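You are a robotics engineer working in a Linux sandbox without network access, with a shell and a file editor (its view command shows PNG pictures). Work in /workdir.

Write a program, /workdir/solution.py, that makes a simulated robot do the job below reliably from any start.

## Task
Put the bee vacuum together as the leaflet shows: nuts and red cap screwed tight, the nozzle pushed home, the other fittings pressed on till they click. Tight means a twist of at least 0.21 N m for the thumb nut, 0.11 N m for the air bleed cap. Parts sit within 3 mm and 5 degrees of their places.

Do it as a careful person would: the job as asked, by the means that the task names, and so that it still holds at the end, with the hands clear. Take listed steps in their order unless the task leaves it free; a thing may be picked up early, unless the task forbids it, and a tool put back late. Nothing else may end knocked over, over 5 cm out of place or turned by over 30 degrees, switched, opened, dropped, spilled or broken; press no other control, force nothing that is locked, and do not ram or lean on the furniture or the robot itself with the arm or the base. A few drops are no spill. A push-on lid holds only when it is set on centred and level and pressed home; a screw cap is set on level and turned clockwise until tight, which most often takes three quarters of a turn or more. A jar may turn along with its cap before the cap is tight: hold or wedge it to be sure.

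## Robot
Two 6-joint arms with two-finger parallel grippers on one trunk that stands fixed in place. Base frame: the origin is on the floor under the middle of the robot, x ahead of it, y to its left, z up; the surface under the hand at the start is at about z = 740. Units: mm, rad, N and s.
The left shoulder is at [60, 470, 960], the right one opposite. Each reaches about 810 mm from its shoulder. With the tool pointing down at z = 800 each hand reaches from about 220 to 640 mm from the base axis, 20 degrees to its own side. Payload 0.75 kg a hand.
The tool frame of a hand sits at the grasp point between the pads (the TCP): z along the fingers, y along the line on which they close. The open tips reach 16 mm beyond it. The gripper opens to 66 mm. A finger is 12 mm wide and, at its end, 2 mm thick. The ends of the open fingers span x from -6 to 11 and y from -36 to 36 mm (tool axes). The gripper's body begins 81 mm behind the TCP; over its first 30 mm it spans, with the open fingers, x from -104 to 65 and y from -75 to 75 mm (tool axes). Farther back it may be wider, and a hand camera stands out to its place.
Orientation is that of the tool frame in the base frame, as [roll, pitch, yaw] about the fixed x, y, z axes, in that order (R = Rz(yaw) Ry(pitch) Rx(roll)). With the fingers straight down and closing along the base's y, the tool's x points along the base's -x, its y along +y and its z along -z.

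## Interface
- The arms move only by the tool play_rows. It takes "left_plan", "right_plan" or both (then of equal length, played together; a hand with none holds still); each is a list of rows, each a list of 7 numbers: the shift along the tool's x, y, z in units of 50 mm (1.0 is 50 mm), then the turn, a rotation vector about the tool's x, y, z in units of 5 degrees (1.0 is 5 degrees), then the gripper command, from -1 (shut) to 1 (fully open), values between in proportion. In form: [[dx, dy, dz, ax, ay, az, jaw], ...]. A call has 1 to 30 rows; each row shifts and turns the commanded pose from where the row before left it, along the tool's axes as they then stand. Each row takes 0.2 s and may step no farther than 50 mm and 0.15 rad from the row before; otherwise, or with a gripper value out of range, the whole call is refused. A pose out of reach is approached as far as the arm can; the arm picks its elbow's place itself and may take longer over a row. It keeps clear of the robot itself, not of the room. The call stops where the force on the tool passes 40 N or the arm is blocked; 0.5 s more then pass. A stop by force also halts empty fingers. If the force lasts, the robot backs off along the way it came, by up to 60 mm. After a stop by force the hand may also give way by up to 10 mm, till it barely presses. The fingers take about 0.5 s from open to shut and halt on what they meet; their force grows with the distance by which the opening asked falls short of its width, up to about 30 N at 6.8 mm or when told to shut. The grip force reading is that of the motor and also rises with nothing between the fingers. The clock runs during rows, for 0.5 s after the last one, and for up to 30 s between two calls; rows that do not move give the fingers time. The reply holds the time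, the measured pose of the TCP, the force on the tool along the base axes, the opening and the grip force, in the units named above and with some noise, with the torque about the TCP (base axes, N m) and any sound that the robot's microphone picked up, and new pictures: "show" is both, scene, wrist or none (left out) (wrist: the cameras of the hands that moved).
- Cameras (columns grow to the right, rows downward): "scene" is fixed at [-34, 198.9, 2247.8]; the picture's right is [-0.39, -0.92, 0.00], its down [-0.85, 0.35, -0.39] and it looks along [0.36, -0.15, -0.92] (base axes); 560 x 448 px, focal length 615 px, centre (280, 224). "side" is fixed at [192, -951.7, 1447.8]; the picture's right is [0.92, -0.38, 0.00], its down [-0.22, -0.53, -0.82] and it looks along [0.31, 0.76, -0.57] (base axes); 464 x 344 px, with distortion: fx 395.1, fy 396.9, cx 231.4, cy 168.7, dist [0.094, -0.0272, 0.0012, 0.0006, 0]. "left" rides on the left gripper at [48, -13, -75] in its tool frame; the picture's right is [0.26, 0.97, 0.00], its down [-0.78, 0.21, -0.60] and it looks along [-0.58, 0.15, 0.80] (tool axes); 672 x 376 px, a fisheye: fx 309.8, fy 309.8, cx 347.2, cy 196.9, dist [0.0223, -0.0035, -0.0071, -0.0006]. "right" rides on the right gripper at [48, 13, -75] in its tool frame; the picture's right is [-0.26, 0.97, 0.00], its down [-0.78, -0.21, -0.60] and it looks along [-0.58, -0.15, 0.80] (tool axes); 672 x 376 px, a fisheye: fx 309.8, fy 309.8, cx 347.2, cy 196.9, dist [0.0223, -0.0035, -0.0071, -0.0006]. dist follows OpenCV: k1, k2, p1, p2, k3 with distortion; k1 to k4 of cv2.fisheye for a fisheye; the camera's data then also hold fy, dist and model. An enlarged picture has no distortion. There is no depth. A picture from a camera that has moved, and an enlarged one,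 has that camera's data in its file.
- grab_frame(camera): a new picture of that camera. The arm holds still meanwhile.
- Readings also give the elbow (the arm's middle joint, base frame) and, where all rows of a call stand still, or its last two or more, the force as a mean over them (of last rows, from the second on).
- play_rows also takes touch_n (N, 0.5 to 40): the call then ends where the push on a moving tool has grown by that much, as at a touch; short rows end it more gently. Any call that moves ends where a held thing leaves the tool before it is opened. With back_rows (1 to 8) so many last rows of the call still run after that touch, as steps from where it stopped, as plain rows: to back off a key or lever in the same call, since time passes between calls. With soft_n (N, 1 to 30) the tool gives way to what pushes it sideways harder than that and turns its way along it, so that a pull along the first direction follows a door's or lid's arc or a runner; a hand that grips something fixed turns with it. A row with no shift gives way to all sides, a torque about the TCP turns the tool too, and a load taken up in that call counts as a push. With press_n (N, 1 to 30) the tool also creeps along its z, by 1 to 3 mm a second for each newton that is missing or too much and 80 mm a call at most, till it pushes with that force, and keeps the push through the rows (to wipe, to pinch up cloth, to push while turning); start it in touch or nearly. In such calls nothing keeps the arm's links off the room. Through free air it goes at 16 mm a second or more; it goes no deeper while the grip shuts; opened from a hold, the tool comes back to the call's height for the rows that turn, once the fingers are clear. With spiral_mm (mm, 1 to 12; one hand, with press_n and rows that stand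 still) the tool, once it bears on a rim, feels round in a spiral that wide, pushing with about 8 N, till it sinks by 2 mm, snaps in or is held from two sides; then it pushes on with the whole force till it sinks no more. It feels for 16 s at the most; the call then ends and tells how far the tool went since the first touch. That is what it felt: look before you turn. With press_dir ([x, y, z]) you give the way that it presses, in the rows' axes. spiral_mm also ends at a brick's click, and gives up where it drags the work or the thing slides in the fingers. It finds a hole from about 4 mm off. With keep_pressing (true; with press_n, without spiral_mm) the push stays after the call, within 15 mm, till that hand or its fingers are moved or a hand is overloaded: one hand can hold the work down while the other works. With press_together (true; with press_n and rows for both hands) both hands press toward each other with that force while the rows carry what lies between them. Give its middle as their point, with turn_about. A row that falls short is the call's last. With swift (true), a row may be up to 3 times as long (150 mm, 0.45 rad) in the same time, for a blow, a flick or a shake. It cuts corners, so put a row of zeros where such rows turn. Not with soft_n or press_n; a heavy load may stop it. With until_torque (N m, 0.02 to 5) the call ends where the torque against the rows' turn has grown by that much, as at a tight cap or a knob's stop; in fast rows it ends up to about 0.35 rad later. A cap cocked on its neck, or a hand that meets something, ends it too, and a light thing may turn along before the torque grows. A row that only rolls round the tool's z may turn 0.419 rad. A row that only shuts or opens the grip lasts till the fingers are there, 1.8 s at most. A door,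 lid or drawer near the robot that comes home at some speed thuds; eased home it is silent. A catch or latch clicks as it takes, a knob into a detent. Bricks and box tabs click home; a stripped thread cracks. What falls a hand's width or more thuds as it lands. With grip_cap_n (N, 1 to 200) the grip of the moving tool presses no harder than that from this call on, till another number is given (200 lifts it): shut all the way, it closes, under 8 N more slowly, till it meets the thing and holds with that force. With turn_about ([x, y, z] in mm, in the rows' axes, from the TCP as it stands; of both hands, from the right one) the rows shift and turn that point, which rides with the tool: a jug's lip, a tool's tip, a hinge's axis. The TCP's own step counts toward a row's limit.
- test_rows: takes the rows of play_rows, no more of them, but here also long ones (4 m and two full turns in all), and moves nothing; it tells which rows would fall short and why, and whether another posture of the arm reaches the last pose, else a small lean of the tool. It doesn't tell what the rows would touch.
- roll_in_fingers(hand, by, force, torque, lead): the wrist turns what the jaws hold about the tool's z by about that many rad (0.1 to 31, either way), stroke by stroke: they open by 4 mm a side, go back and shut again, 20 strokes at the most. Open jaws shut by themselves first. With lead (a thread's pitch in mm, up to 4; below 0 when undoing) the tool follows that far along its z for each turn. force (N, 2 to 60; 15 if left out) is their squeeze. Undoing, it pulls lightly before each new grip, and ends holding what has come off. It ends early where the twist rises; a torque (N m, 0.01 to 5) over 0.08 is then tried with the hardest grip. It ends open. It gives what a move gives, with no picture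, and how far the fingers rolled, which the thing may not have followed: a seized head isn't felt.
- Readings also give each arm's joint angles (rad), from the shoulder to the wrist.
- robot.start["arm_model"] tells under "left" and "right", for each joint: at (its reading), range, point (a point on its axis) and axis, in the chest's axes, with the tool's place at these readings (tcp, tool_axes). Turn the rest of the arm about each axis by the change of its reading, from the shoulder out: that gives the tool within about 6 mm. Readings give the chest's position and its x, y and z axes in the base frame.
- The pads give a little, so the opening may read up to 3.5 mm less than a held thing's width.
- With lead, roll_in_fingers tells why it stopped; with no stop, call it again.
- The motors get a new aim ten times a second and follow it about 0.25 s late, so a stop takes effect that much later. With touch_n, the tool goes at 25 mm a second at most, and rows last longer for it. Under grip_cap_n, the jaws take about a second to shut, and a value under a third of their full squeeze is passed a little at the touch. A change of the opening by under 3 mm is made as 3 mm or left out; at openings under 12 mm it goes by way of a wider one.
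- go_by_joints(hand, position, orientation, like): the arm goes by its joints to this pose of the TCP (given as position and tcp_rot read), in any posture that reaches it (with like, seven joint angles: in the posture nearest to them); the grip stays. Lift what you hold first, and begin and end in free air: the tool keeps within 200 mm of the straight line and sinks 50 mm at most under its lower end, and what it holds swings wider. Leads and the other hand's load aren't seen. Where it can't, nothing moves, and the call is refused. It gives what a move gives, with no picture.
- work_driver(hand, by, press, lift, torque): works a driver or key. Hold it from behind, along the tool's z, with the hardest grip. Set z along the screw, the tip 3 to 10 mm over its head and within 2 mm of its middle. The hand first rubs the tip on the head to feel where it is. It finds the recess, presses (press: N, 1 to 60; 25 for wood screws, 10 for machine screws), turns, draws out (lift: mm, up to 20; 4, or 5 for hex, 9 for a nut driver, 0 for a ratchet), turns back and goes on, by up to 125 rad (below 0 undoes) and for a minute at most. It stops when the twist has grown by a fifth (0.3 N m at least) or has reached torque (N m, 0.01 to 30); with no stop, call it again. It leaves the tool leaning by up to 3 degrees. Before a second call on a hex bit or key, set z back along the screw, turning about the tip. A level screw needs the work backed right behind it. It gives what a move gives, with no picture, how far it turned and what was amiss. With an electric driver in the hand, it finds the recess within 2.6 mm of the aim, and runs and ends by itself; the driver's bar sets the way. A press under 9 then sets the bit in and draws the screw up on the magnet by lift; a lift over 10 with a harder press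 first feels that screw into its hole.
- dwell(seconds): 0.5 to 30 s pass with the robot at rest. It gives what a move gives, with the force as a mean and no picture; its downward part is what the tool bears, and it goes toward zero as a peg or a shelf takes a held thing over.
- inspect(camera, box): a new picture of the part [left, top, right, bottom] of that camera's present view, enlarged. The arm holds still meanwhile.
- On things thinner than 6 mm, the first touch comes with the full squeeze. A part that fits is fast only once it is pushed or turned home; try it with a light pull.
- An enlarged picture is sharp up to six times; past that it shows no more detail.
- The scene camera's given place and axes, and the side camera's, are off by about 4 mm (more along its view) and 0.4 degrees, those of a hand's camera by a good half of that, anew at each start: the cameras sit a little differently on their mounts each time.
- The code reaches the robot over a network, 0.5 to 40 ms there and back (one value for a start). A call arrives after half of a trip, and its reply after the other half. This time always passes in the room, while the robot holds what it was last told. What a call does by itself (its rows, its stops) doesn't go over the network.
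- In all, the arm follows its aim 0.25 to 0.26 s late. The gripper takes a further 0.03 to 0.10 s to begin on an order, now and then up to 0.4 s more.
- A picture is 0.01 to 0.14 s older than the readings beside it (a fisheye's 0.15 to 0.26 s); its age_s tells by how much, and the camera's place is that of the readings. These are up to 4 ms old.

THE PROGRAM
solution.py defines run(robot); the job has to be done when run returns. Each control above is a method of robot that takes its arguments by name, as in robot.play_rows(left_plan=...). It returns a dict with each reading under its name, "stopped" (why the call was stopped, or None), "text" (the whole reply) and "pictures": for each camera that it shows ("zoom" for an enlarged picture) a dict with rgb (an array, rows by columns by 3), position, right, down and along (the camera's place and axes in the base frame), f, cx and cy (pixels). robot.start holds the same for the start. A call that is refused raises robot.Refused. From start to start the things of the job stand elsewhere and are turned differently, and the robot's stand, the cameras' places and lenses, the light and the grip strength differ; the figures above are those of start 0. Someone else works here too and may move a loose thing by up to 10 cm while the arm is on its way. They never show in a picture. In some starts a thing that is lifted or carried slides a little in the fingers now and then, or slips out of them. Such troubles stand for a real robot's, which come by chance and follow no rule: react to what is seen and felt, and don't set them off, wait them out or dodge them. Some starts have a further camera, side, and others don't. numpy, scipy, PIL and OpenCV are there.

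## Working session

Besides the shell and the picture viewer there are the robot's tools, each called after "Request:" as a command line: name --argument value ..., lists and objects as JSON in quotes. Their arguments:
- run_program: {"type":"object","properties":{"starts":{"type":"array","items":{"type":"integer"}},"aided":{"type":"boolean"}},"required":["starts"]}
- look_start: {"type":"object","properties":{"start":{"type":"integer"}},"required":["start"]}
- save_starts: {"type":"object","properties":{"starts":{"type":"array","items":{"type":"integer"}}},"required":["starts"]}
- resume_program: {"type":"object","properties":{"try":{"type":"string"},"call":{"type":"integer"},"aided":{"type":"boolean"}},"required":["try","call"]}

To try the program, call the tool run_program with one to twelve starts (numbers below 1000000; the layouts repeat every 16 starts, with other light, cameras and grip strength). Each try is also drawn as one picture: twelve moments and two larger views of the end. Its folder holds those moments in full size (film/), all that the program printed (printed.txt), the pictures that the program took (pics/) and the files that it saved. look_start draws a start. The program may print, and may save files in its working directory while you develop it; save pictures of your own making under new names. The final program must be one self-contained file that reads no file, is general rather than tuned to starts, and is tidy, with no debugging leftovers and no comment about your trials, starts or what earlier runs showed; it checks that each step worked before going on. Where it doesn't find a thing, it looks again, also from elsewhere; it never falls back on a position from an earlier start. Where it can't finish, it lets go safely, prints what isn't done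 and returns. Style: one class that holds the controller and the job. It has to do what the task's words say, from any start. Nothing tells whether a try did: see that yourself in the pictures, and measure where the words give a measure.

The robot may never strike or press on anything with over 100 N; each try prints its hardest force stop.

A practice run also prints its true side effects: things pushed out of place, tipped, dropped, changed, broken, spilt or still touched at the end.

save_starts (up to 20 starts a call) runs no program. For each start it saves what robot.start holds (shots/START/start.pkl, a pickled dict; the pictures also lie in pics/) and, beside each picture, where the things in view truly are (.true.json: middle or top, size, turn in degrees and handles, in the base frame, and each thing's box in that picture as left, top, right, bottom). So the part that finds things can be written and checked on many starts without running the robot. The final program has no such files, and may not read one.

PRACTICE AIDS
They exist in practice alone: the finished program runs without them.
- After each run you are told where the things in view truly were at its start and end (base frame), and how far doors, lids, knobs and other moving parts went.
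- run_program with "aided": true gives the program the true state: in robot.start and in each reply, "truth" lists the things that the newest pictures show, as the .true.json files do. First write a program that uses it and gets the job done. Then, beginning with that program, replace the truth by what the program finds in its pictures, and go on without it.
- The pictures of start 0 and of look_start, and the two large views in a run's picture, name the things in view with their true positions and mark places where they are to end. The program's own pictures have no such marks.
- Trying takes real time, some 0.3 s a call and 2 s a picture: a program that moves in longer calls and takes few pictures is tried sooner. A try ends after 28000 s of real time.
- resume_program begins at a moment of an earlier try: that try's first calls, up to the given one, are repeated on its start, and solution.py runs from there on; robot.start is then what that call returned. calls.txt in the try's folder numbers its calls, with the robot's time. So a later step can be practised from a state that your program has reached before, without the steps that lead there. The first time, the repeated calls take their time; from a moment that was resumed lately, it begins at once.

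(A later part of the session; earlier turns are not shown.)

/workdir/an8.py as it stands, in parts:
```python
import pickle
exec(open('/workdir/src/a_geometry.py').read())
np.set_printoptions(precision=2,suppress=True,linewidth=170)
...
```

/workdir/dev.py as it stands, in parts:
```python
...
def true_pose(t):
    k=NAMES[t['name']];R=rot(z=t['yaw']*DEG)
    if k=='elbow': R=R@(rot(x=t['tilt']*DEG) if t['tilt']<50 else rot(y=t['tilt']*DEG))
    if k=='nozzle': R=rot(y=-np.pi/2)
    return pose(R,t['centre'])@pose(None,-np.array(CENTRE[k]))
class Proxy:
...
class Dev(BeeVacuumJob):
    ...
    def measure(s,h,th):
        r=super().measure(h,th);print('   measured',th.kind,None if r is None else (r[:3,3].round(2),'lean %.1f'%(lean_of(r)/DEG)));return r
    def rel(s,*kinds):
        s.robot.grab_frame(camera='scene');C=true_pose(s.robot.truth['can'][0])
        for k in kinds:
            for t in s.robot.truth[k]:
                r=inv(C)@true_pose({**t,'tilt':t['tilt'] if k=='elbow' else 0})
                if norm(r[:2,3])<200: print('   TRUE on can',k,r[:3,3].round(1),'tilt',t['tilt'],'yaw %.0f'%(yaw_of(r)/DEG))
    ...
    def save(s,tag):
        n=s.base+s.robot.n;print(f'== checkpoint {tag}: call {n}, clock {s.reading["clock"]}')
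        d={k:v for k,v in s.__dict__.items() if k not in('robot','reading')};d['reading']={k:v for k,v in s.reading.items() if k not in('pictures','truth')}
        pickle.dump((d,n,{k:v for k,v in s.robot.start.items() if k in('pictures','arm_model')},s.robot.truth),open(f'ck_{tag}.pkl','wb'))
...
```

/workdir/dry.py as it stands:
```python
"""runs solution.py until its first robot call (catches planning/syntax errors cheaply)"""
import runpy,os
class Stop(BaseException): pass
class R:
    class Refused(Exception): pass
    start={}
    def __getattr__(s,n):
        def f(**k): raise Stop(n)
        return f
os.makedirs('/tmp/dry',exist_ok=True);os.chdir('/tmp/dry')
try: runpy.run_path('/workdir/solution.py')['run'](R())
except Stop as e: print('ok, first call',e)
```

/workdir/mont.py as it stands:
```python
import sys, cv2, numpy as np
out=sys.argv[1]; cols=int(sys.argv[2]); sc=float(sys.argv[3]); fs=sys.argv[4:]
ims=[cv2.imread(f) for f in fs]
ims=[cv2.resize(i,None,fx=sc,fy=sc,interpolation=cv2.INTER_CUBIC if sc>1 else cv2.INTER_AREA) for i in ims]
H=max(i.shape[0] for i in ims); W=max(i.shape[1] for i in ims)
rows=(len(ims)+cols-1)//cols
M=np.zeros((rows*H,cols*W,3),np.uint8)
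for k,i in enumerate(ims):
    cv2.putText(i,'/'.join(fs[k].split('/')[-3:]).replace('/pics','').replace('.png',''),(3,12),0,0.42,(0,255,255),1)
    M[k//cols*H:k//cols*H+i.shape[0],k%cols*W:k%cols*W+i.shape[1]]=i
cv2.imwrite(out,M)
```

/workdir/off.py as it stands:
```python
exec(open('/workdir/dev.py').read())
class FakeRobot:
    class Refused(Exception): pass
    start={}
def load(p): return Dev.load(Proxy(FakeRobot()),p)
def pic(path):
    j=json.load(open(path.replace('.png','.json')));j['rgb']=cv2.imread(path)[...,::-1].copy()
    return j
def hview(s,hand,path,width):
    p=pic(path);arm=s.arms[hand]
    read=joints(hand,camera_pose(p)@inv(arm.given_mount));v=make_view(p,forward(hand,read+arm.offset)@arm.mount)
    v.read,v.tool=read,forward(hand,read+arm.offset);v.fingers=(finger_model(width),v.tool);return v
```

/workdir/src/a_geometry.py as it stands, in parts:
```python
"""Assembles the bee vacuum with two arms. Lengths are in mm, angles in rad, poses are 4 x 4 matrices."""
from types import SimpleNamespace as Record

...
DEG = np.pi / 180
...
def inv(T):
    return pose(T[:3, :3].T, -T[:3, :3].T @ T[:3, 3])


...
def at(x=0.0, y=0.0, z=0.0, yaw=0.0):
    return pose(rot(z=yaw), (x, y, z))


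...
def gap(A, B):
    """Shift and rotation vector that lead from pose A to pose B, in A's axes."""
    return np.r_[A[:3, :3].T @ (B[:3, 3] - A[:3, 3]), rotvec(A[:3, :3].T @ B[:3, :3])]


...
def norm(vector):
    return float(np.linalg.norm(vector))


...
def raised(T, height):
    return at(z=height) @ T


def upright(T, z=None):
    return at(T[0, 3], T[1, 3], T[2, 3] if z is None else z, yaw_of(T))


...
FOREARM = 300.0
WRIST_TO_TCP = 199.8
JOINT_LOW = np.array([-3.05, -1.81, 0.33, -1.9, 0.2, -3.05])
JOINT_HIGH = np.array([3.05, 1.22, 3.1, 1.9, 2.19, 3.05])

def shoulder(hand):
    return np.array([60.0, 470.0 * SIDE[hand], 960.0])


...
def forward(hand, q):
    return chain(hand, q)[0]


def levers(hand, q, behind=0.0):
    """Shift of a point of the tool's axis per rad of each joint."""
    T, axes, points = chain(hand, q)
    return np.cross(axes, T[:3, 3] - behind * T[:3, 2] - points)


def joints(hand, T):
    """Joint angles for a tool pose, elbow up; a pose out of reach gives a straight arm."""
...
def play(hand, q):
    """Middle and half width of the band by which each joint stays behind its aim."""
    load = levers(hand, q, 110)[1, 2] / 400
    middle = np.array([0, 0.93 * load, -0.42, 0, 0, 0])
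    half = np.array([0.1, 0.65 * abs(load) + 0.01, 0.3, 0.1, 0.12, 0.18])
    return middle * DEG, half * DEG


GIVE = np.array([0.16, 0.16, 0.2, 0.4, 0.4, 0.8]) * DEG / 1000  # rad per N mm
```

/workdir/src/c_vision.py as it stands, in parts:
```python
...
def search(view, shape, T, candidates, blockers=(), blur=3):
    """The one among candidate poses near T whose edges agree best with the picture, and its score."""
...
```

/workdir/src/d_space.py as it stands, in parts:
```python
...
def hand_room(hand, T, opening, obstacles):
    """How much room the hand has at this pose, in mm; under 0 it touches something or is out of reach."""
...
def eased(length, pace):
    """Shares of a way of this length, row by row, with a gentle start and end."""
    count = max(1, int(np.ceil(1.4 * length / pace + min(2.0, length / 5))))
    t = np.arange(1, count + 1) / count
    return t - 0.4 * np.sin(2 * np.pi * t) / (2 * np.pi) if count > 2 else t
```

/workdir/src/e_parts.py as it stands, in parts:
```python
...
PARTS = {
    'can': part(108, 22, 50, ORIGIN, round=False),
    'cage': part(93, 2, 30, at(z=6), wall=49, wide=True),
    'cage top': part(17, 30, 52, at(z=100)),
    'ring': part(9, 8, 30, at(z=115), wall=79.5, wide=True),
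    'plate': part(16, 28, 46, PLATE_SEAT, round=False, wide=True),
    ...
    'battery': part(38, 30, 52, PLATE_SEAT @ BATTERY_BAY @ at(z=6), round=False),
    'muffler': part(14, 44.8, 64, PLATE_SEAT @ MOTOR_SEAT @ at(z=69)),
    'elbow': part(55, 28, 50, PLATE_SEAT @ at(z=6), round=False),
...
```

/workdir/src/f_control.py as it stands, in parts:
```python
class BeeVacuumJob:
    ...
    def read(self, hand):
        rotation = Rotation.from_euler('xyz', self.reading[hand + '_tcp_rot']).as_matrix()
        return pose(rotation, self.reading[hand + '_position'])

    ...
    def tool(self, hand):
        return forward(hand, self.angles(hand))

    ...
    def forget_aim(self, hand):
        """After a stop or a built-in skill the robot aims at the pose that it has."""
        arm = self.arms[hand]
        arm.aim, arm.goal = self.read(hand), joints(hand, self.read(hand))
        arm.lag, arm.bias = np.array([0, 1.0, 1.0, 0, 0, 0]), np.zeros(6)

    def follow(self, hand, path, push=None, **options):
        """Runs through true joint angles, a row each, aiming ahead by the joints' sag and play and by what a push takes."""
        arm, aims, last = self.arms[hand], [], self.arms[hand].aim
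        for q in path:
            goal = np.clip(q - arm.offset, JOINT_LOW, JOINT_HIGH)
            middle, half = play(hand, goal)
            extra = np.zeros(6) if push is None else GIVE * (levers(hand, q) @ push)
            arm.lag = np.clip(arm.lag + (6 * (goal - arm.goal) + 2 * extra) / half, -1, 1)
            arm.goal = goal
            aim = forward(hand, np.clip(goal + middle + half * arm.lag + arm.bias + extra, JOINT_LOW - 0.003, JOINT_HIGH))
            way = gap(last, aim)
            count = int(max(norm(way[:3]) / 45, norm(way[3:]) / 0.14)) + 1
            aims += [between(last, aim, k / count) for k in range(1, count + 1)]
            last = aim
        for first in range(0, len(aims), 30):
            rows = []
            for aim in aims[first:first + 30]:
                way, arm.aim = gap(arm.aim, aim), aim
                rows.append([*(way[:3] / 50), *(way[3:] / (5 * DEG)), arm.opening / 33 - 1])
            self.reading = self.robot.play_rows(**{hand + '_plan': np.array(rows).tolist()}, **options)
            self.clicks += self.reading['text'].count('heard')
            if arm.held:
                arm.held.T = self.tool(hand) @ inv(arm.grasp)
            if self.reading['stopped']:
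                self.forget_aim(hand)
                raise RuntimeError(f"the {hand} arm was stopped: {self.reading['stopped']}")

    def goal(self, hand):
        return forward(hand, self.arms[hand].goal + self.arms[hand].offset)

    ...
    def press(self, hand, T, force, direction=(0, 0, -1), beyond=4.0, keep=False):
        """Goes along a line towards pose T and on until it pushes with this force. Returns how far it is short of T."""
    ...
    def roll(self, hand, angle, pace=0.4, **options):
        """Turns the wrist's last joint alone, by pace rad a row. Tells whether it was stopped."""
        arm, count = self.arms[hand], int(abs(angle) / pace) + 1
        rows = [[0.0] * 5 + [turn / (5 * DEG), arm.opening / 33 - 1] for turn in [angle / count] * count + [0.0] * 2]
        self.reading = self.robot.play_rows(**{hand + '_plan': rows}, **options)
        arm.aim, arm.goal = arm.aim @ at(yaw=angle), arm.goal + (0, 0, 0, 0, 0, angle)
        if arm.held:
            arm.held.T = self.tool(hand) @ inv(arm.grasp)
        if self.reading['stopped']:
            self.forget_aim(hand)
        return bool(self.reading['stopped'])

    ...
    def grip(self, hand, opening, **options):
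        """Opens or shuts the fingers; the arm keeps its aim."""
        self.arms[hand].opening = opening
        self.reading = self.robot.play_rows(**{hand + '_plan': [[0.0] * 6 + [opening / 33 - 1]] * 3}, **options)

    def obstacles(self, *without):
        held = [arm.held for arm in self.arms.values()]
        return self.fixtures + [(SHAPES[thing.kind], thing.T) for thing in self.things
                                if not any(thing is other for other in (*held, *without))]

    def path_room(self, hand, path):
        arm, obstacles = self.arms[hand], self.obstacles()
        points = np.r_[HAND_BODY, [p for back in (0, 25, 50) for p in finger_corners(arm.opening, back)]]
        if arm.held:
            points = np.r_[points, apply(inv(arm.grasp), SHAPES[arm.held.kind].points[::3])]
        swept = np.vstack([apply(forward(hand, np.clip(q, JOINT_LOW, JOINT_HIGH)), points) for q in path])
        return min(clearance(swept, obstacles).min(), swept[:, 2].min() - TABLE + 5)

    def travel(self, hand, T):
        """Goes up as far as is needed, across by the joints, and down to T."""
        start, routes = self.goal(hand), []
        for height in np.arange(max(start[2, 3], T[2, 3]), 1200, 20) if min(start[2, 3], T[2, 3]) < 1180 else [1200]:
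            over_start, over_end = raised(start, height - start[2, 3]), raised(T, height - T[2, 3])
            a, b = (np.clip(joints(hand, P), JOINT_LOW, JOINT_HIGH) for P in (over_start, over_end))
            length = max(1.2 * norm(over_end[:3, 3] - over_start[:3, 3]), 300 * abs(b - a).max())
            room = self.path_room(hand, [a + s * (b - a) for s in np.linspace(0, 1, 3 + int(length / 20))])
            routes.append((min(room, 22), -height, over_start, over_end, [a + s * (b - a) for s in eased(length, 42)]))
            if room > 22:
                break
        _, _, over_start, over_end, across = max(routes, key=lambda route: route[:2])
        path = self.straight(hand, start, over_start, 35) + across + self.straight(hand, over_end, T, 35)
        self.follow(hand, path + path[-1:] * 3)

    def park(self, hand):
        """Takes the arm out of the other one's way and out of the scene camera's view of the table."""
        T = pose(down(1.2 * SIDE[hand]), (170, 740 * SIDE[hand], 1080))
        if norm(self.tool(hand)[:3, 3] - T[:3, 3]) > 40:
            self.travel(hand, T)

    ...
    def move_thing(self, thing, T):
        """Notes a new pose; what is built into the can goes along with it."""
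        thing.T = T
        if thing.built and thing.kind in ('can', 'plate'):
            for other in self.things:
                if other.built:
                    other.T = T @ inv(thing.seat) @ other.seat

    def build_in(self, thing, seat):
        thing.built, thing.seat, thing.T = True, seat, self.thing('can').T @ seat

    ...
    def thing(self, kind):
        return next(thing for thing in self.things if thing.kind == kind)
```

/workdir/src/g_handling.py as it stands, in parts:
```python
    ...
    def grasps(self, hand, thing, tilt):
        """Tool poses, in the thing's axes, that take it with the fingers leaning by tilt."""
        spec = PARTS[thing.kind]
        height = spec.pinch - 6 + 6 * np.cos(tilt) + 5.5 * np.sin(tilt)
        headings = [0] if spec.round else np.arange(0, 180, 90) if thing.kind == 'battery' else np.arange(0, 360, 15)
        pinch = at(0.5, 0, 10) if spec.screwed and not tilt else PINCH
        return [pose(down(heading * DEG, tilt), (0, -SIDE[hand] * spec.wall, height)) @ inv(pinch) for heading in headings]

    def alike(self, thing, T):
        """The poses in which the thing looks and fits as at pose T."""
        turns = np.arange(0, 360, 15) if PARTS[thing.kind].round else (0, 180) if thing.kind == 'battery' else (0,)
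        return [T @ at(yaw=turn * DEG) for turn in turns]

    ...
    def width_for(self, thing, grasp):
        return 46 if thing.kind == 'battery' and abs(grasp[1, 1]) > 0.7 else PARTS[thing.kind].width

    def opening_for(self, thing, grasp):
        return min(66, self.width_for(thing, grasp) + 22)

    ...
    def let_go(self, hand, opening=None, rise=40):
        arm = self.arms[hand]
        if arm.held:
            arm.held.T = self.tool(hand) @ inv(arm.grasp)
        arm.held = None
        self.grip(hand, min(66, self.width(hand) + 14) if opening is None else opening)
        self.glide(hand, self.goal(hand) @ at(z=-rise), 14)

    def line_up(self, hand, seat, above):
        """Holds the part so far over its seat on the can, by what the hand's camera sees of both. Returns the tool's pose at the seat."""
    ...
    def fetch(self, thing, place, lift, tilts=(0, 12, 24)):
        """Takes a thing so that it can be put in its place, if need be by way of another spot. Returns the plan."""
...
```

```bash
cd /workdir; cat > t1.py <<'EOF'
exec(open('/workdir/off.py').read())
s=load('/workdir/runs/035_start4/ck_cap.pkl');can=s.thing('can');s.move_thing(can,upright(true_pose(s.robot.truth['can'][0]),740))
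th=s.thing('battery');print(th.T);ob=s.obstacles(th)
for tilt in(0,24,44):
  for g in s.grasps('right',th,tilt*DEG):
    print(tilt,[round(hand_room('right',T@g,s.opening_for(th,g),ob)) for T in s.alike(th,th.T)],[round(hand_room('right',T@g,s.width_for(th,g)+7,ob)) for T in s.alike(th,can.T@PARTS['battery'].seat)],joints('right',th.T@g))
EOF
python t1.py
```

```text
[[   0.99    0.1     0.    584.2 ]
 [  -0.1     0.99    0.   -129.56]
 [   0.      0.      1.    740.  ]
 [   0.      0.      0.      1.  ]]
0 [-100, -100] [-100, -100] [ 0.57  1.33  0.2  -0.    1.62  0.68]
0 [-100, -100] [-100, -100] [ 0.58  1.33  0.2   0.    1.62 -0.89]
24 [40, -100] [-100, -100] [ 0.67  0.98  0.95 -0.36  0.94  0.95]
24 [40, -100] [-100, -100] [ 0.46  1.05  0.82  0.4   1.08 -1.16]
44 [40, -100] [40, -100] [ 0.75  0.9   1.26 -0.99  0.68  1.56]
44 [40, -100] [-100, -100] [ 0.37  0.98  1.09  0.91  0.9  -1.63]
```

Request:
resume_program --try "035_start4" --call 744 --aided true

```text
start 4: the program ran to its end; ended at 1415 s after 194 calls; force stops 0; side effects: bv battery is still touched; picture: runs/038_start4/film.png
truly, at the start (base frame, mm): vacuum can middle [392.0, -127.0, 808.0], turned -173.0 degrees; mesh catch cage middle [659.0, 71.0, 790.0], turned -175.0 degrees; seal ring middle [392.0, 157.0, 744.0], turned -83.0 degrees; vacuum top plate middle [388.0, -362.0, 753.0], turned -87.0 degrees; fan filter middle [411.0, 303.0, 749.0], turned 109.0 degrees; suction nozzle middle [450.0, -534.0, 765.0], turned -90.0 degrees; catch cage top middle [570.0, 236.0, 751.0], turned -72.0 degrees; thumb nut middle [527.0, 50.0, 748.0], turned 92.0 degrees; thumb nut middle [456.0, 396.0, 748.0], turned -51.0 degrees; thumb nut middle [268.0, 64.0, 748.0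], turned -101.0 degrees; air bleed cap middle [554.0, 350.0, 748.0], turned -16.0 degrees; fan motor middle [684.0, -578.0, 777.0], turned 127.0 degrees; exhaust muffler middle [356.0, -574.0, 753.0], turned -10.0 degrees; battery pack middle [583.0, -134.0, 765.0], turned -6.0 degrees; inlet elbow middle [524.0, -667.0, 761.0], turned 33.0 degrees
truly, at the end (base frame, mm): vacuum can middle [395.0, 82.0, 808.0], turned 21.0 degrees; seal ring middle [401.0, 69.0, 859.0], turned 96.0 degrees; vacuum top plate middle [395.0, 83.0, 876.0], turned 20.0 degrees; fan filter middle [350.0, 78.0, 878.0], turned 80.0 degrees; suction nozzle middle [450.0, -534.0, 765.0], turned -90.0 degrees; catch cage top middle [399.0, 68.0, 851.0], turned 66.0 degrees; thumb nut middle [365.0, 161.0, 877.0], turned 171.0 degrees; thumb nut middle [325.0, 6.0, 877.0], turned -80.0 degrees; thumb nut middle [497.0, 70.0, 877.0], turned 156.0 degrees; air bleed cap middle [420.0, 16.0, 877.0], turned 114.0 degrees; fan motor middle [350.0, 77.0, 907.0], turned -161.0 degrees; exhaust muffler middle [350.0, 77.0, 947.0], turned -85.0 degrees; battery pack middle [87.0, 164.0, 858.0], turned -132.0 degrees; inlet elbow middle [524.0, -667.0, 761.0], turned 33.0 degrees
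 by 7.0 mm and 0.035 rad)
  [125 play_rows] left hand out of reach, approached as far as the arm can: row 2 (row 2: the arm would meet the robot's body; short by 20.0 mm and 0.052 rad)
  [126 play_rows] left hand out of reach, approached as far as the arm can: row 1 (row 1: the arm would meet the robot's body; short by 39.0 mm and 0.087 rad)
== checkpoint battery_over: call 877, clock 1344.3
  [134 play_rows] left hand out of reach, approached as far as the arm can: row 1 (row 1: the arm would meet the robot's body; short by 43.0 mm and 0.122 rad)
     press d -9.8 push 0 felt -0.3 side [-408.6   71.5] [2. 0.]
     press d -8.9 push 8 felt 0.1 side [-408.8   68.8] [-3.  4.]
     press d -8.6 push 8 felt -2.8 side [-406.8   67.9] [-2.  1.]
     press d -7.5 push 16 felt -4.7 side [-399.1   65.6] [-2. -1.]
     press d -7.7 push 16 felt -4.0 side [-397.9   64.9] [-2. -1.]
     press d -5.4 push 24 felt -5.5 side [-388.    63.7] [-1. -1.]
     press d -6.5 push 24 felt -5.5 side [-385.6   63.2] [-0.  0.]
     press d -5.9 push 32 felt -5.5 side [-378.9   62.2] [-1. -1.]
     press d -4.7 push 40 felt -5.7 side [-370.4   60.3] [-2. -1.]
     press d -4.7 push 40 felt -6.0 side [-370.3   60.4] [-1.  0.]
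     press d -3.0 push 48 felt -5.4 side [-361.5   58.8] [-2. -0.]
     press d -3.2 push 48 felt -6.4 side [-359.3   58. ] [-0. -1.]
short 3.2458287558554275
  [148 play_rows] left hand out of reach, approached as far as the arm can: row 5 (row 5: the arm would meet the robot's body; short by 10.0 mm and 0.0 rad)
   measured battery None
== checkpoint battery: call 895, clock 1359.0
 take muffler right at [ 356.63 -571.84] tilt 24 clock 1359.0
  [152 play_rows] left hand out of reach, approached as far as the arm can: row 4 (row 4: the arm would meet the robot's body; short by 10.0 mm and 0.017 rad)
  [153 play_rows] left hand out of reach, approached as far as the arm can: row 7 (row 7: the arm would meet the robot's body; short by 12.0 mm and 0.07 rad)
   width 43.8 grasp off [-0.8   0.    0.65  0.21  0.08  0.2 ]
== checkpoint muffler_over: call 929, clock 1406.8
     press d -3.1 push 0 felt 0.7 side [ 1.5 -0.7] [1. 2.]
     press d -3.0 push 0 felt 6.3 side [1.8 0.2] [2. 0.]
  [188 play_rows] heard: snap
     press d -1.9 push 8 felt 11.5 side [ 1.5 -0.2] [-1. -4.]
short 1.938828945084424
   measured muffler (array([-44.07,  23.84, 194.15]), 'lean 0.1')
   TRUE on can muffler [-43.8  25.  194. ] tilt 0 yaw -106
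== checkpoint muffler: call 938, clock 1414.7
```

```bash
cd /workdir; head -60 runs/038_start4/printed.txt | cut -c1-150
```

```text
 take filter left at [411.87 307.09] tilt 0 clock 1160.5
   width 37.4 grasp off [-0.45 -0.09 -1.37 -0.45 -0.81  0.3 ]
== checkpoint filter_over: call 767, clock 1192.0
     press d -11.8 push 0 felt 0.5 side [-0.1 -0.7] [1. 1.]
     press d -6.3 push 8 felt 4.5 side [-0.4  0.8] [ 3. -3.]
     press d -0.4 push 8 felt 1.7 side [-0.2  0.3] [ 4. -4.]
     press d 0.3 push 8 felt 14.9 side [-0.2  0.1] [0. 0.]
     press d 0.3 push 8 felt 15.6 side [-0.2  0. ] [1. 1.]
     press d 0.4 push 16 felt 18.6 side [-0.2  0.1] [ 3. -1.]
     press d 0.5 push 24 felt 27.1 side [-0.2  0.2] [ 2. -1.]
     press d 0.5 push 26 felt 26.1 side [-0.2  0.2] [ 1. -0.]
     press d 0.5 push 28 felt 29.4 side [-0.3  0.3] [ 2. -2.]
short -0.5472282950303224
   measured filter (array([-44.54,  25.02, 129.13]), 'lean 0.2')
   TRUE on can filter [-43.4  25.9 129. ] tilt 0 yaw 59
== checkpoint filter: call 782, clock 1205.0
 take motor right at [ 687.92 -573.81] tilt 24 clock 1205.0
   width 53.0 grasp off [-1.1  -0.1  -0.97 -0.07  0.37 -0.01]
== checkpoint motor_over: call 806, clock 1246.5
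     press d -14.8 push 0 felt 1.7 side [-1.  -0.7] [3. 5.]
     press d -10.9 push 0 felt 2.1 side [ 0.  -0.5] [0. 2.]
     press d -8.4 push 0 felt 2.5 side [-0.1 -0.6] [1. 1.]
     press d -6.1 push 0 felt 2.1 side [ 0.2 -0.6] [-0. -0.]
     press d -4.5 push 0 felt 3.3 side [ 0.3 -0.4] [-1. -1.]
     press d -1.5 push 0 felt 3.3 side [ 0.8 -0.4] [-0. -2.]
     press d -1.3 push 0 felt 9.7 side [ 1.2 -0. ] [-1. -3.]
     press d -1.3 push 8 felt 14.3 side [ 1.  -0.1] [-1. -3.]
     press d -1.2 push 16 felt 21.8 side [ 0.9 -0.1] [1. 2.]
  [72 play_rows] heard: snap
     press d -0.4 push 21 felt 24.9 side [ 0.9 -1. ] [1. 0.]
short 0.3939696954162173
   measured motor (array([-44.3 ,  23.93, 129.74]), 'lean 0.0')
   TRUE on can motor [-43.4  25.9 129.5] tilt 0 yaw 178
== checkpoint motor: call 822, clock 1260.6
 take battery right at [ 584.2  -129.56] tilt 24 clock 1260.6
   width 29.3 grasp off [-0.17 -0.21 -1.28 -0.72  1.45 -0.07]
 take battery left at [301.31 -39.87] tilt 24 clock 1292.7
   width 45.4 grasp off [-0.43  0.23 -0.48  0.53  1.62  0.14]
  [113 play_rows] left hand out of reach, approached as far as the arm can: row 12 (row 12: the arm is stretched; short by 7.0 mm and 0.035 rad)
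  [125 play_rows] left hand out of reach, approached as far as the arm can: row 2 (row 2: the arm would meet the robot's body; short by 20.0 mm and 0.
  [126 play_rows] left hand out of reach, approached as far as the arm can: row 1 (row 1: the arm would meet the robot's body; short by 39.0 mm and 0.
== checkpoint battery_over: call 877, clock 1344.3
  [134 play_rows] left hand out of reach, approached as far as the arm can: row 1 (row 1: the arm would meet the robot's body; short by 43.0 mm and 0.
     press d -9.8 push 0 felt -0.3 side [-408.6   71.5] [2. 0.]
     press d -8.9 push 8 felt 0.1 side [-408.8   68.8] [-3.  4.]
     press d -8.6 push 8 felt -2.8 side [-406.8   67.9] [-2.  1.]
     press d -7.5 push 16 felt -4.7 side [-399.1   65.6] [-2. -1.]
     press d -7.7 push 16 felt -4.0 side [-397.9   64.9] [-2. -1.]
     press d -5.4 push 24 felt -5.5 side [-388.    63.7] [-1. -1.]
     press d -6.5 push 24 felt -5.5 side [-385.6   63.2] [-0.  0.]
     press d -5.9 push 32 felt -5.5 side [-378.9   62.2] [-1. -1.]
     press d -4.7 push 40 felt -5.7 side [-370.4   60.3] [-2. -1.]
     press d -4.7 push 40 felt -6.0 side [-370.3   60.4] [-1.  0.]
     press d -3.0 push 48 felt -5.4 side [-361.5   58.8] [-2. -0.]
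     press d -3.2 push 48 felt -6.4 side [-359.3   58. ] [-0. -1.]
short 3.2458287558554275
  [148 play_rows] left hand out of reach, approached as far as the arm can: row 5 (row 5: the arm would meet the robot's body; short by 10.0 mm and 0.
   measured battery None
== checkpoint battery: call 895, clock 1359.0
 take muffler right at [ 356.63 -571.84] tilt 24 clock 1359.0
```

```bash
cd /workdir; sed -n '855,880p' runs/038_start4/calls.txt | tr '\n' ';'; ls runs/038_start4/ov | tr '\n' ' '; python mont.py v/m.png 5 0.42 $(ls runs/038_start4/ov/0*.jpg | tail -n +24 | head -15)
```

```text
855 1320.2 s play_rows;856 1320.2 s inspect;857 1323.3 s play_rows;858 1329.4 s play_rows;859 1329.4 s inspect;860 1329.5 s inspect;861 1332.1 s play_rows;862 1332.1 s inspect;863 1332.2 s inspect;864 1333.6 s play_rows;865 1333.6 s inspect;866 1333.7 s inspect;867 1335.1 s play_rows;868 1337.7 s play_rows;869 1338.6 s play_rows;870 1339.3 s play_rows;871 1340.0 s play_rows;872 1340.7 s play_rows;873 1341.4 s play_rows;874 1342.2 s play_rows;875 1342.9 s play_rows;876 1343.6 s play_rows;877 1344.3 s play_rows;878 1345.0 s play_rows;879 1345.9 s play_rows;880 1346.8 s play_rows;000.jpg 001.jpg 002.jpg 003.jpg 004.jpg 005.jpg 006.jpg 007.jpg 008.jpg 009.jpg 010.jpg 011.jpg 012.jpg 013.jpg 014.jpg 015.jpg 016.jpg 017.jpg 018.jpg 019.jpg 020.jpg 021.jpg 022.jpg 023.jpg 024.jpg 025.jpg 026.jpg 027.jpg 028.jpg 029.jpg 030.jpg 031.jpg 032.jpg 033.jpg 034.jpg 035.jpg 036.jpg 037.jpg 038.jpg 039.jpg 040.jpg 041.jpg 
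```

View /workdir/v/m.png

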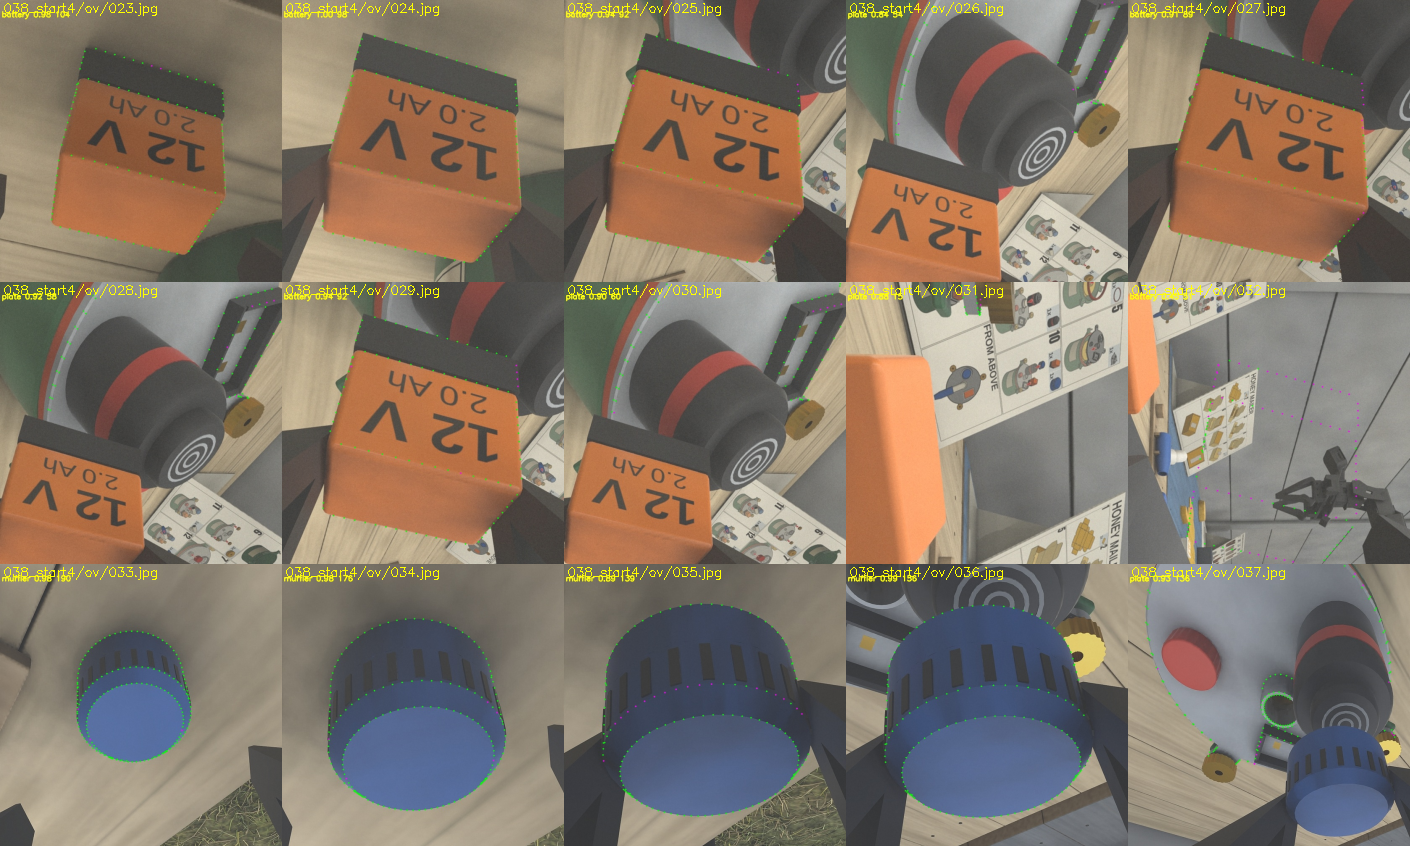

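```bash
cd /workdir
python - <<'EOF'
p='/workdir/src/f_control.py';s=open(p).read()
a=s.index("    def follow(self");b=s.index("    def goal(self")
s=s[:a]+'''    def anchor(self, hand):
        """Makes the robot aim at the pose that the arm has, when it is not known what it aims at."""
        reading = self.reading
        aim = self.read(hand)
        self.reading = self.robot.go_by_joints(hand=hand, position=list(reading[hand + '_position']),
                                               orientation=list(reading[hand + '_tcp_rot']),
                                               like=list(reading[hand + '_joint angles']))
        self.forget_aim(hand)
        self.arms[hand].aim = aim

    def follow(self, hand, path, push=None):
        """Runs through true joint angles, a row each, aiming ahead by the joints' sag and play and by what a push takes."""
        arm, aims = self.arms[hand], []
        for q in path:
            goal = np.clip(q - arm.offset, JOINT_LOW, JOINT_HIGH)
            middle, half = play(hand, goal)
            extra = np.zeros(6) if push is None else GIVE * (levers(hand, q) @ push)
            arm.lag = np.clip(arm.lag + (6 * (goal - arm.goal) + 2 * extra) / half, -1, 1)
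            arm.goal = goal
            aims.append(np.clip(goal + middle + half * arm.lag + arm.bias + extra, JOINT_LOW, JOINT_HIGH))
        while aims:
            aims = in_rows(hand, joints(hand, arm.aim), aims)
            rows = []
            for q in aims[:30]:
                way, arm.aim = gap(arm.aim, forward(hand, q)), forward(hand, q)
                rows.append([*(way[:3] / 50), *(way[3:] / (5 * DEG)), arm.opening / 33 - 1])
            self.play_rows(hand, rows)
            if self.reading['stopped']:
                raise RuntimeError(f"the {hand} arm was stopped: {self.reading['stopped']}")
            short = re.search(r'out of reach.*?row (\\d+)', self.reading['text'])
            aims = aims[int(short[1]) if short else 30:]
            if short:
                goal = arm.goal
                self.anchor(hand)
                arm.goal = goal

    def play_rows(self, hand, rows, **options):
        arm = self.arms[hand]
        self.reading = self.robot.play_rows(**{hand + '_plan': np.array(rows, float).tolist()}, **options)
        self.clicks += self.reading['text'].count('heard')
        if arm.held:
            arm.held.T = self.tool(hand) @ inv(arm.grasp)
        if self.reading['stopped']:
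            self.forget_aim(hand)

'''+s[b:]
a=s.index("        self.reading = self.robot.play_rows(**{hand + '_plan': rows}, **options)");b=s.index("        return bool(self.reading['stopped'])")
s=s[:a]+'''        arm.aim, arm.goal = arm.aim @ at(yaw=angle), arm.goal + (0, 0, 0, 0, 0, angle)
        self.play_rows(hand, rows, **options)
'''+s[b:]
s=s.replace("""        self.reading = self.robot.play_rows(**{hand + '_plan': [[0.0] * 6 + [opening / 33 - 1]] * 3}, **options)""","""        self.play_rows(hand, [[0.0] * 6 + [opening / 33 - 1]] * 3, **options)""")
a=s.index("    def travel(self");b=s.index("    def park(self")
s=s[:a]+'''    def travel(self, hand, T):
        """Goes up as far as is needed, across by the joints, and down to T."""
        start, routes = self.goal(hand), []
        for height in np.arange(min(max(start[2, 3], T[2, 3]), 1150), 1160, 20):
            up, down_ = climb(hand, start, height), climb(hand, T, height)[::-1]
            a, b = up[-1], down_[0]
            length = max(1.2 * norm(forward(hand, b)[:3, 3] - forward(hand, a)[:3, 3]), 300 * abs(b - a).max())
            across = [a + share * (b - a) for share in np.linspace(0, 1, 3 + int(length / 20))]
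            route = up + [a + share * (b - a) for share in eased(length, 42)] + down_
            routes.append((min(self.path_room(hand, up[3:] + across + down_[:-3]), 22), -height, route))
            if routes[-1][0] == 22:
                break
        path = max(routes, key=lambda route: route[:2])[2]
        self.follow(hand, path + path[-1:] * 3)

'''+s[b:]
open(p,'w').write(s)
p='/workdir/src/d_space.py';s=open(p).read()
s=s.rstrip('\n')+'''


def in_rows(hand, q, aims):
    """These joint angles, with as many put between them as the limits of a row ask for."""
    result = []
    for aim in aims:
        way = gap(forward(hand, q), forward(hand, aim))
        count = int(max(norm(way[:3]) / 45, norm(way[3:]) / 0.135, abs(aim - q).max() / 0.17)) + 1
        result += [q + (aim - q) * k / count for k in range(1, count + 1)]
        q = aim
    return result


def climb(hand, T, height):
    """Joint angles that lead from pose T up to a height, drawing the hand in where the arm would be stretched."""
    path, rise = [joints(hand, T)], height - T[2, 3]
    for share in eased(abs(rise), 35) if abs(rise) > 1 else []:
        P = raised(T, share * rise)
        wrist = P[:3, 3] - WRIST_TO_TCP * P[:3, 2] - shoulder(hand)
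        reach = max(EASY_REACH, norm(T[:3, 3] - WRIST_TO_TCP * T[:3, 2] - shoulder(hand)) - 0.1 * abs(share * rise))
        excess = max(0.0, 1 - np.sqrt(max(reach ** 2 - wrist[2] ** 2, 1e4)) / norm(wrist[:2]))
        path.append(joints(hand, at(*(-excess * wrist[:2])) @ P))
    return [np.clip(q, JOINT_LOW, JOINT_HIGH) for q in path]
'''
open(p,'w').write(s)
p='/workdir/src/a_geometry.py';s=open(p).read()
s=s.replace("WRIST_TO_TCP = 199.8\n","WRIST_TO_TCP = 199.8\nEASY_REACH = 590.0  # from the shoulder to the wrist\n").replace("from types import","import re\nfrom types import")
open(p,'w').write(s)
EOF
cat > solution.py <<'EOF'
exec(open('/workdir/dev.py').read())
def run(robot):
    global VERBOSE
    s=Dev.load(Proxy(robot),'/workdir/runs/038_start4/ck_motor.pkl');VERBOSE=0
    can=s.thing('can');print(list(s.reading))
    t=s.reading['clock'];a=s.tool('right');s.anchor('right');print('anchor',s.reading['clock']-t,gap(a,s.tool('right')))
    for kind,entry in(('battery',13),('muffler',12)):
        th=s.thing(kind);seat=PARTS[kind].seat
        p=s.fetch(th,can.T@seat,entry+22,(0,12,24,34,44,56,68));h=p.hand;seat=inv(can.T)@p.end;a=s.arms[h]
        s.travel(h,raised(can.T@seat@a.grasp,entry+22));T=s.line_up(h,seat,entry+3);s.save(kind+'_over')
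        VERBOSE=1;print('short',s.press(h,T,28,beyond=8));VERBOSE=0
        s.let_go(h,rise=60);s.measure(h,th);s.build_in(th,seat);s.rel(kind);s.save(kind)
EOF
sed -i "s/'muffler': part(14, 44.8, 64, PLATE_SEAT @ MOTOR_SEAT @ at(z=69))/'muffler': part(14, 45, 64, PLATE_SEAT @ MOTOR_SEAT @ at(z=71))/" src/e_parts.py
python dry.py
```

```text
['stopped', 'text', 'clock', 'left_position', 'left_tcp_rot', 'left_ft_force', 'left_mean force', 'left_wrist_torque', 'left_width', 'left_grip_force', 'left_joint angles', 'left_elbow', 'right_position', 'right_tcp_rot', 'right_ft_force', 'right_mean force', 'right_wrist_torque', 'right_width', 'right_grip_force', 'right_joint angles', 'right_elbow', "right joints allow a turn about the tool's z of", 'chest position', 'chest axes']
ok, first call go_by_joints
```

Request:
resume_program --try "038_start4" --call 822 --aided true

```text
start 4: the program ran to its end; ended at 1421 s after 103 calls; force stops 0; side effects: none; picture: runs/039_start4/film.png
truly, at the start (base frame, mm): vacuum can middle [392.0, -127.0, 808.0], turned -173.0 degrees; mesh catch cage middle [659.0, 71.0, 790.0], turned -175.0 degrees; seal ring middle [392.0, 157.0, 744.0], turned -83.0 degrees; vacuum top plate middle [388.0, -362.0, 753.0], turned -87.0 degrees; fan filter middle [411.0, 303.0, 749.0], turned 109.0 degrees; suction nozzle middle [450.0, -534.0, 765.0], turned -90.0 degrees; catch cage top middle [570.0, 236.0, 751.0], turned -72.0 degrees; thumb nut middle [527.0, 50.0, 748.0], turned 92.0 degrees; thumb nut middle [456.0, 396.0, 748.0], turned -51.0 degrees; thumb nut middle [268.0, 64.0, 748.0], turned -101.0 degrees; air bleed cap middle [554.0, 350.0, 748.0], turned -16.0 degrees; fan motor middle [684.0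, -578.0, 777.0], turned 127.0 degrees; exhaust muffler middle [356.0, -574.0, 753.0], turned -10.0 degrees; battery pack middle [583.0, -134.0, 765.0], turned -6.0 degrees; inlet elbow middle [524.0, -667.0, 761.0], turned 33.0 degrees
truly, at the end (base frame, mm): vacuum can middle [395.0, 82.0, 808.0], turned 21.0 degrees; seal ring middle [401.0, 69.0, 859.0], turned 97.0 degrees; vacuum top plate middle [395.0, 83.0, 876.0], turned 21.0 degrees; fan filter middle [350.0, 78.0, 878.0], turned 80.0 degrees; suction nozzle middle [450.0, -534.0, 765.0], turned -90.0 degrees; catch cage top middle [400.0, 68.0, 851.0], turned 66.0 degrees; thumb nut middle [365.0, 161.0, 877.0], turned 171.0 degrees; thumb nut middle [325.0, 5.0, 877.0], turned -80.0 degrees; thumb nut middle [497.0, 71.0, 877.0], turned 156.0 degrees; air bleed cap middle [420.0, 16.0, 877.0], turned 114.0 degrees; fan motor middle [350.0, 77.0, 907.0], turned -160.0 degrees; exhaust muffler middle [350.0, 77.0, 947.0], turned -84.0 degrees; battery pack middle [438.0, 106.0, 895.0], turned -160.0 degrees; inlet elbow middle [524.0, -667.0, 761.0], turned 33.0 degrees
['stopped', 'text', 'clock', 'left_position', 'left_tcp_rot', 'left_ft_force', 'left_mean force', 'left_wrist_torque', 'left_width', 'left_grip_force', 'left_joint angles', 'left_elbow', 'right_position', 'right_tcp_rot', 'right_ft_force', 'right_mean force', 'right_wrist_torque', 'right_width', 'right_grip_force', 'right_joint angles', 'right_elbow', "right joints allow a turn about the tool's z of", 'chest position', 'chest axes']
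anchor 1.1000000000001364 [ 4.68  0.18  6.96 -0.    0.02  0.  ]
 take battery right at [ 584.2  -129.56] tilt 24 clock 1261.7
   width 29.3 grasp off [-0.91 -0.17 -1.12 -0.6   1.57 -0.41]
 take battery left at [300.11 -40.31] tilt 24 clock 1305.3
   width 45.4 grasp off [-0.93  0.13  0.43  0.07  1.4   0.68]
== checkpoint battery_over: call 874, clock 1349.7
     press d -10.0 push 0 felt 4.8 side [-0.3 -0.2] [ 3. -3.]
     press d -8.7 push 0 felt 4.9 side [-1.1 -1.5] [-2.  1.]
     press d -8.6 push 0 felt 5.9 side [-1.1 -1.5] [-1. -1.]
     press d -6.6 push 8 felt 8.8 side [-1.2 -1.4] [ 0. -3.]
     press d -6.1 push 8 felt 10.0 side [-1.2 -1.4] [ 2. -2.]
  [58 play_rows] heard: snap
     press d -1.4 push 16 felt 13.2 side [-1.1 -1.3] [ 0. -3.]
short 1.3813732804725305
   measured battery (array([ 48.96,  20.  , 129.96]), 'lean 2.1')
   TRUE on can battery [ 48.7  20.5 130. ] tilt 2 yaw 178
== checkpoint battery: call 886, clock 1360.0
 take muffler right at [ 356.63 -571.84] tilt 24 clock 1360.0
   width 43.8 grasp off [-1.    0.04  0.27  0.15  0.39 -0.16]
== checkpoint muffler_over: call 913, clock 1409.7
     press d -9.2 push 0 felt 2.2 side [0.5 1.1] [1. 3.]
     press d -6.5 push 0 felt 0.2 side [0.4 0.5] [4. 7.]
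     press d -6.7 push 0 felt 0.6 side [0.2 0.1] [3. 6.]
     press d -0.8 push 8 felt 6.0 side [ 1.1 -1. ] [3. 4.]
     press d -0.3 push 8 felt 10.9 side [ 1.4 -0.5] [1. 0.]
  [97 play_rows] heard: snap
     press d 0.2 push 16 felt 17.2 side [ 1.6 -0.3] [2. 2.]
short -0.16807662050769068
   measured muffler (array([-44.08,  23.94, 194.25]), 'lean 0.1')
   TRUE on can muffler [-43.8  25.  194. ] tilt 0 yaw -105
== checkpoint muffler: call 925, clock 1420.5
```

```bash
cd /workdir; head -12 runs/039_start4/printed.txt | cut -c1-450
```

```text
['stopped', 'text', 'clock', 'left_position', 'left_tcp_rot', 'left_ft_force', 'left_mean force', 'left_wrist_torque', 'left_width', 'left_grip_force', 'left_joint angles', 'left_elbow', 'right_position', 'right_tcp_rot', 'right_ft_force', 'right_mean force', 'right_wrist_torque', 'right_width', 'right_grip_force', 'right_joint angles', 'right_elbow', "right joints allow a turn about the tool's z of", 'chest position', 'chest axes']
anchor 1.1000000000001364 [ 4.68  0.18  6.96 -0.    0.02  0.  ]
 take battery right at [ 584.2  -129.56] tilt 24 clock 1261.7
   width 29.3 grasp off [-0.91 -0.17 -1.12 -0.6   1.57 -0.41]
 take battery left at [300.11 -40.31] tilt 24 clock 1305.3
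   width 45.4 grasp off [-0.93  0.13  0.43  0.07  1.4   0.68]
== checkpoint battery_over: call 874, clock 1349.7
     press d -10.0 push 0 felt 4.8 side [-0.3 -0.2] [ 3. -3.]
     press d -8.7 push 0 felt 4.9 side [-1.1 -1.5] [-2.  1.]
     press d -8.6 push 0 felt 5.9 side [-1.1 -1.5] [-1. -1.]
     press d -6.6 push 8 felt 8.8 side [-1.2 -1.4] [ 0. -3.]
     press d -6.1 push 8 felt 10.0 side [-1.2 -1.4] [ 2. -2.]
```

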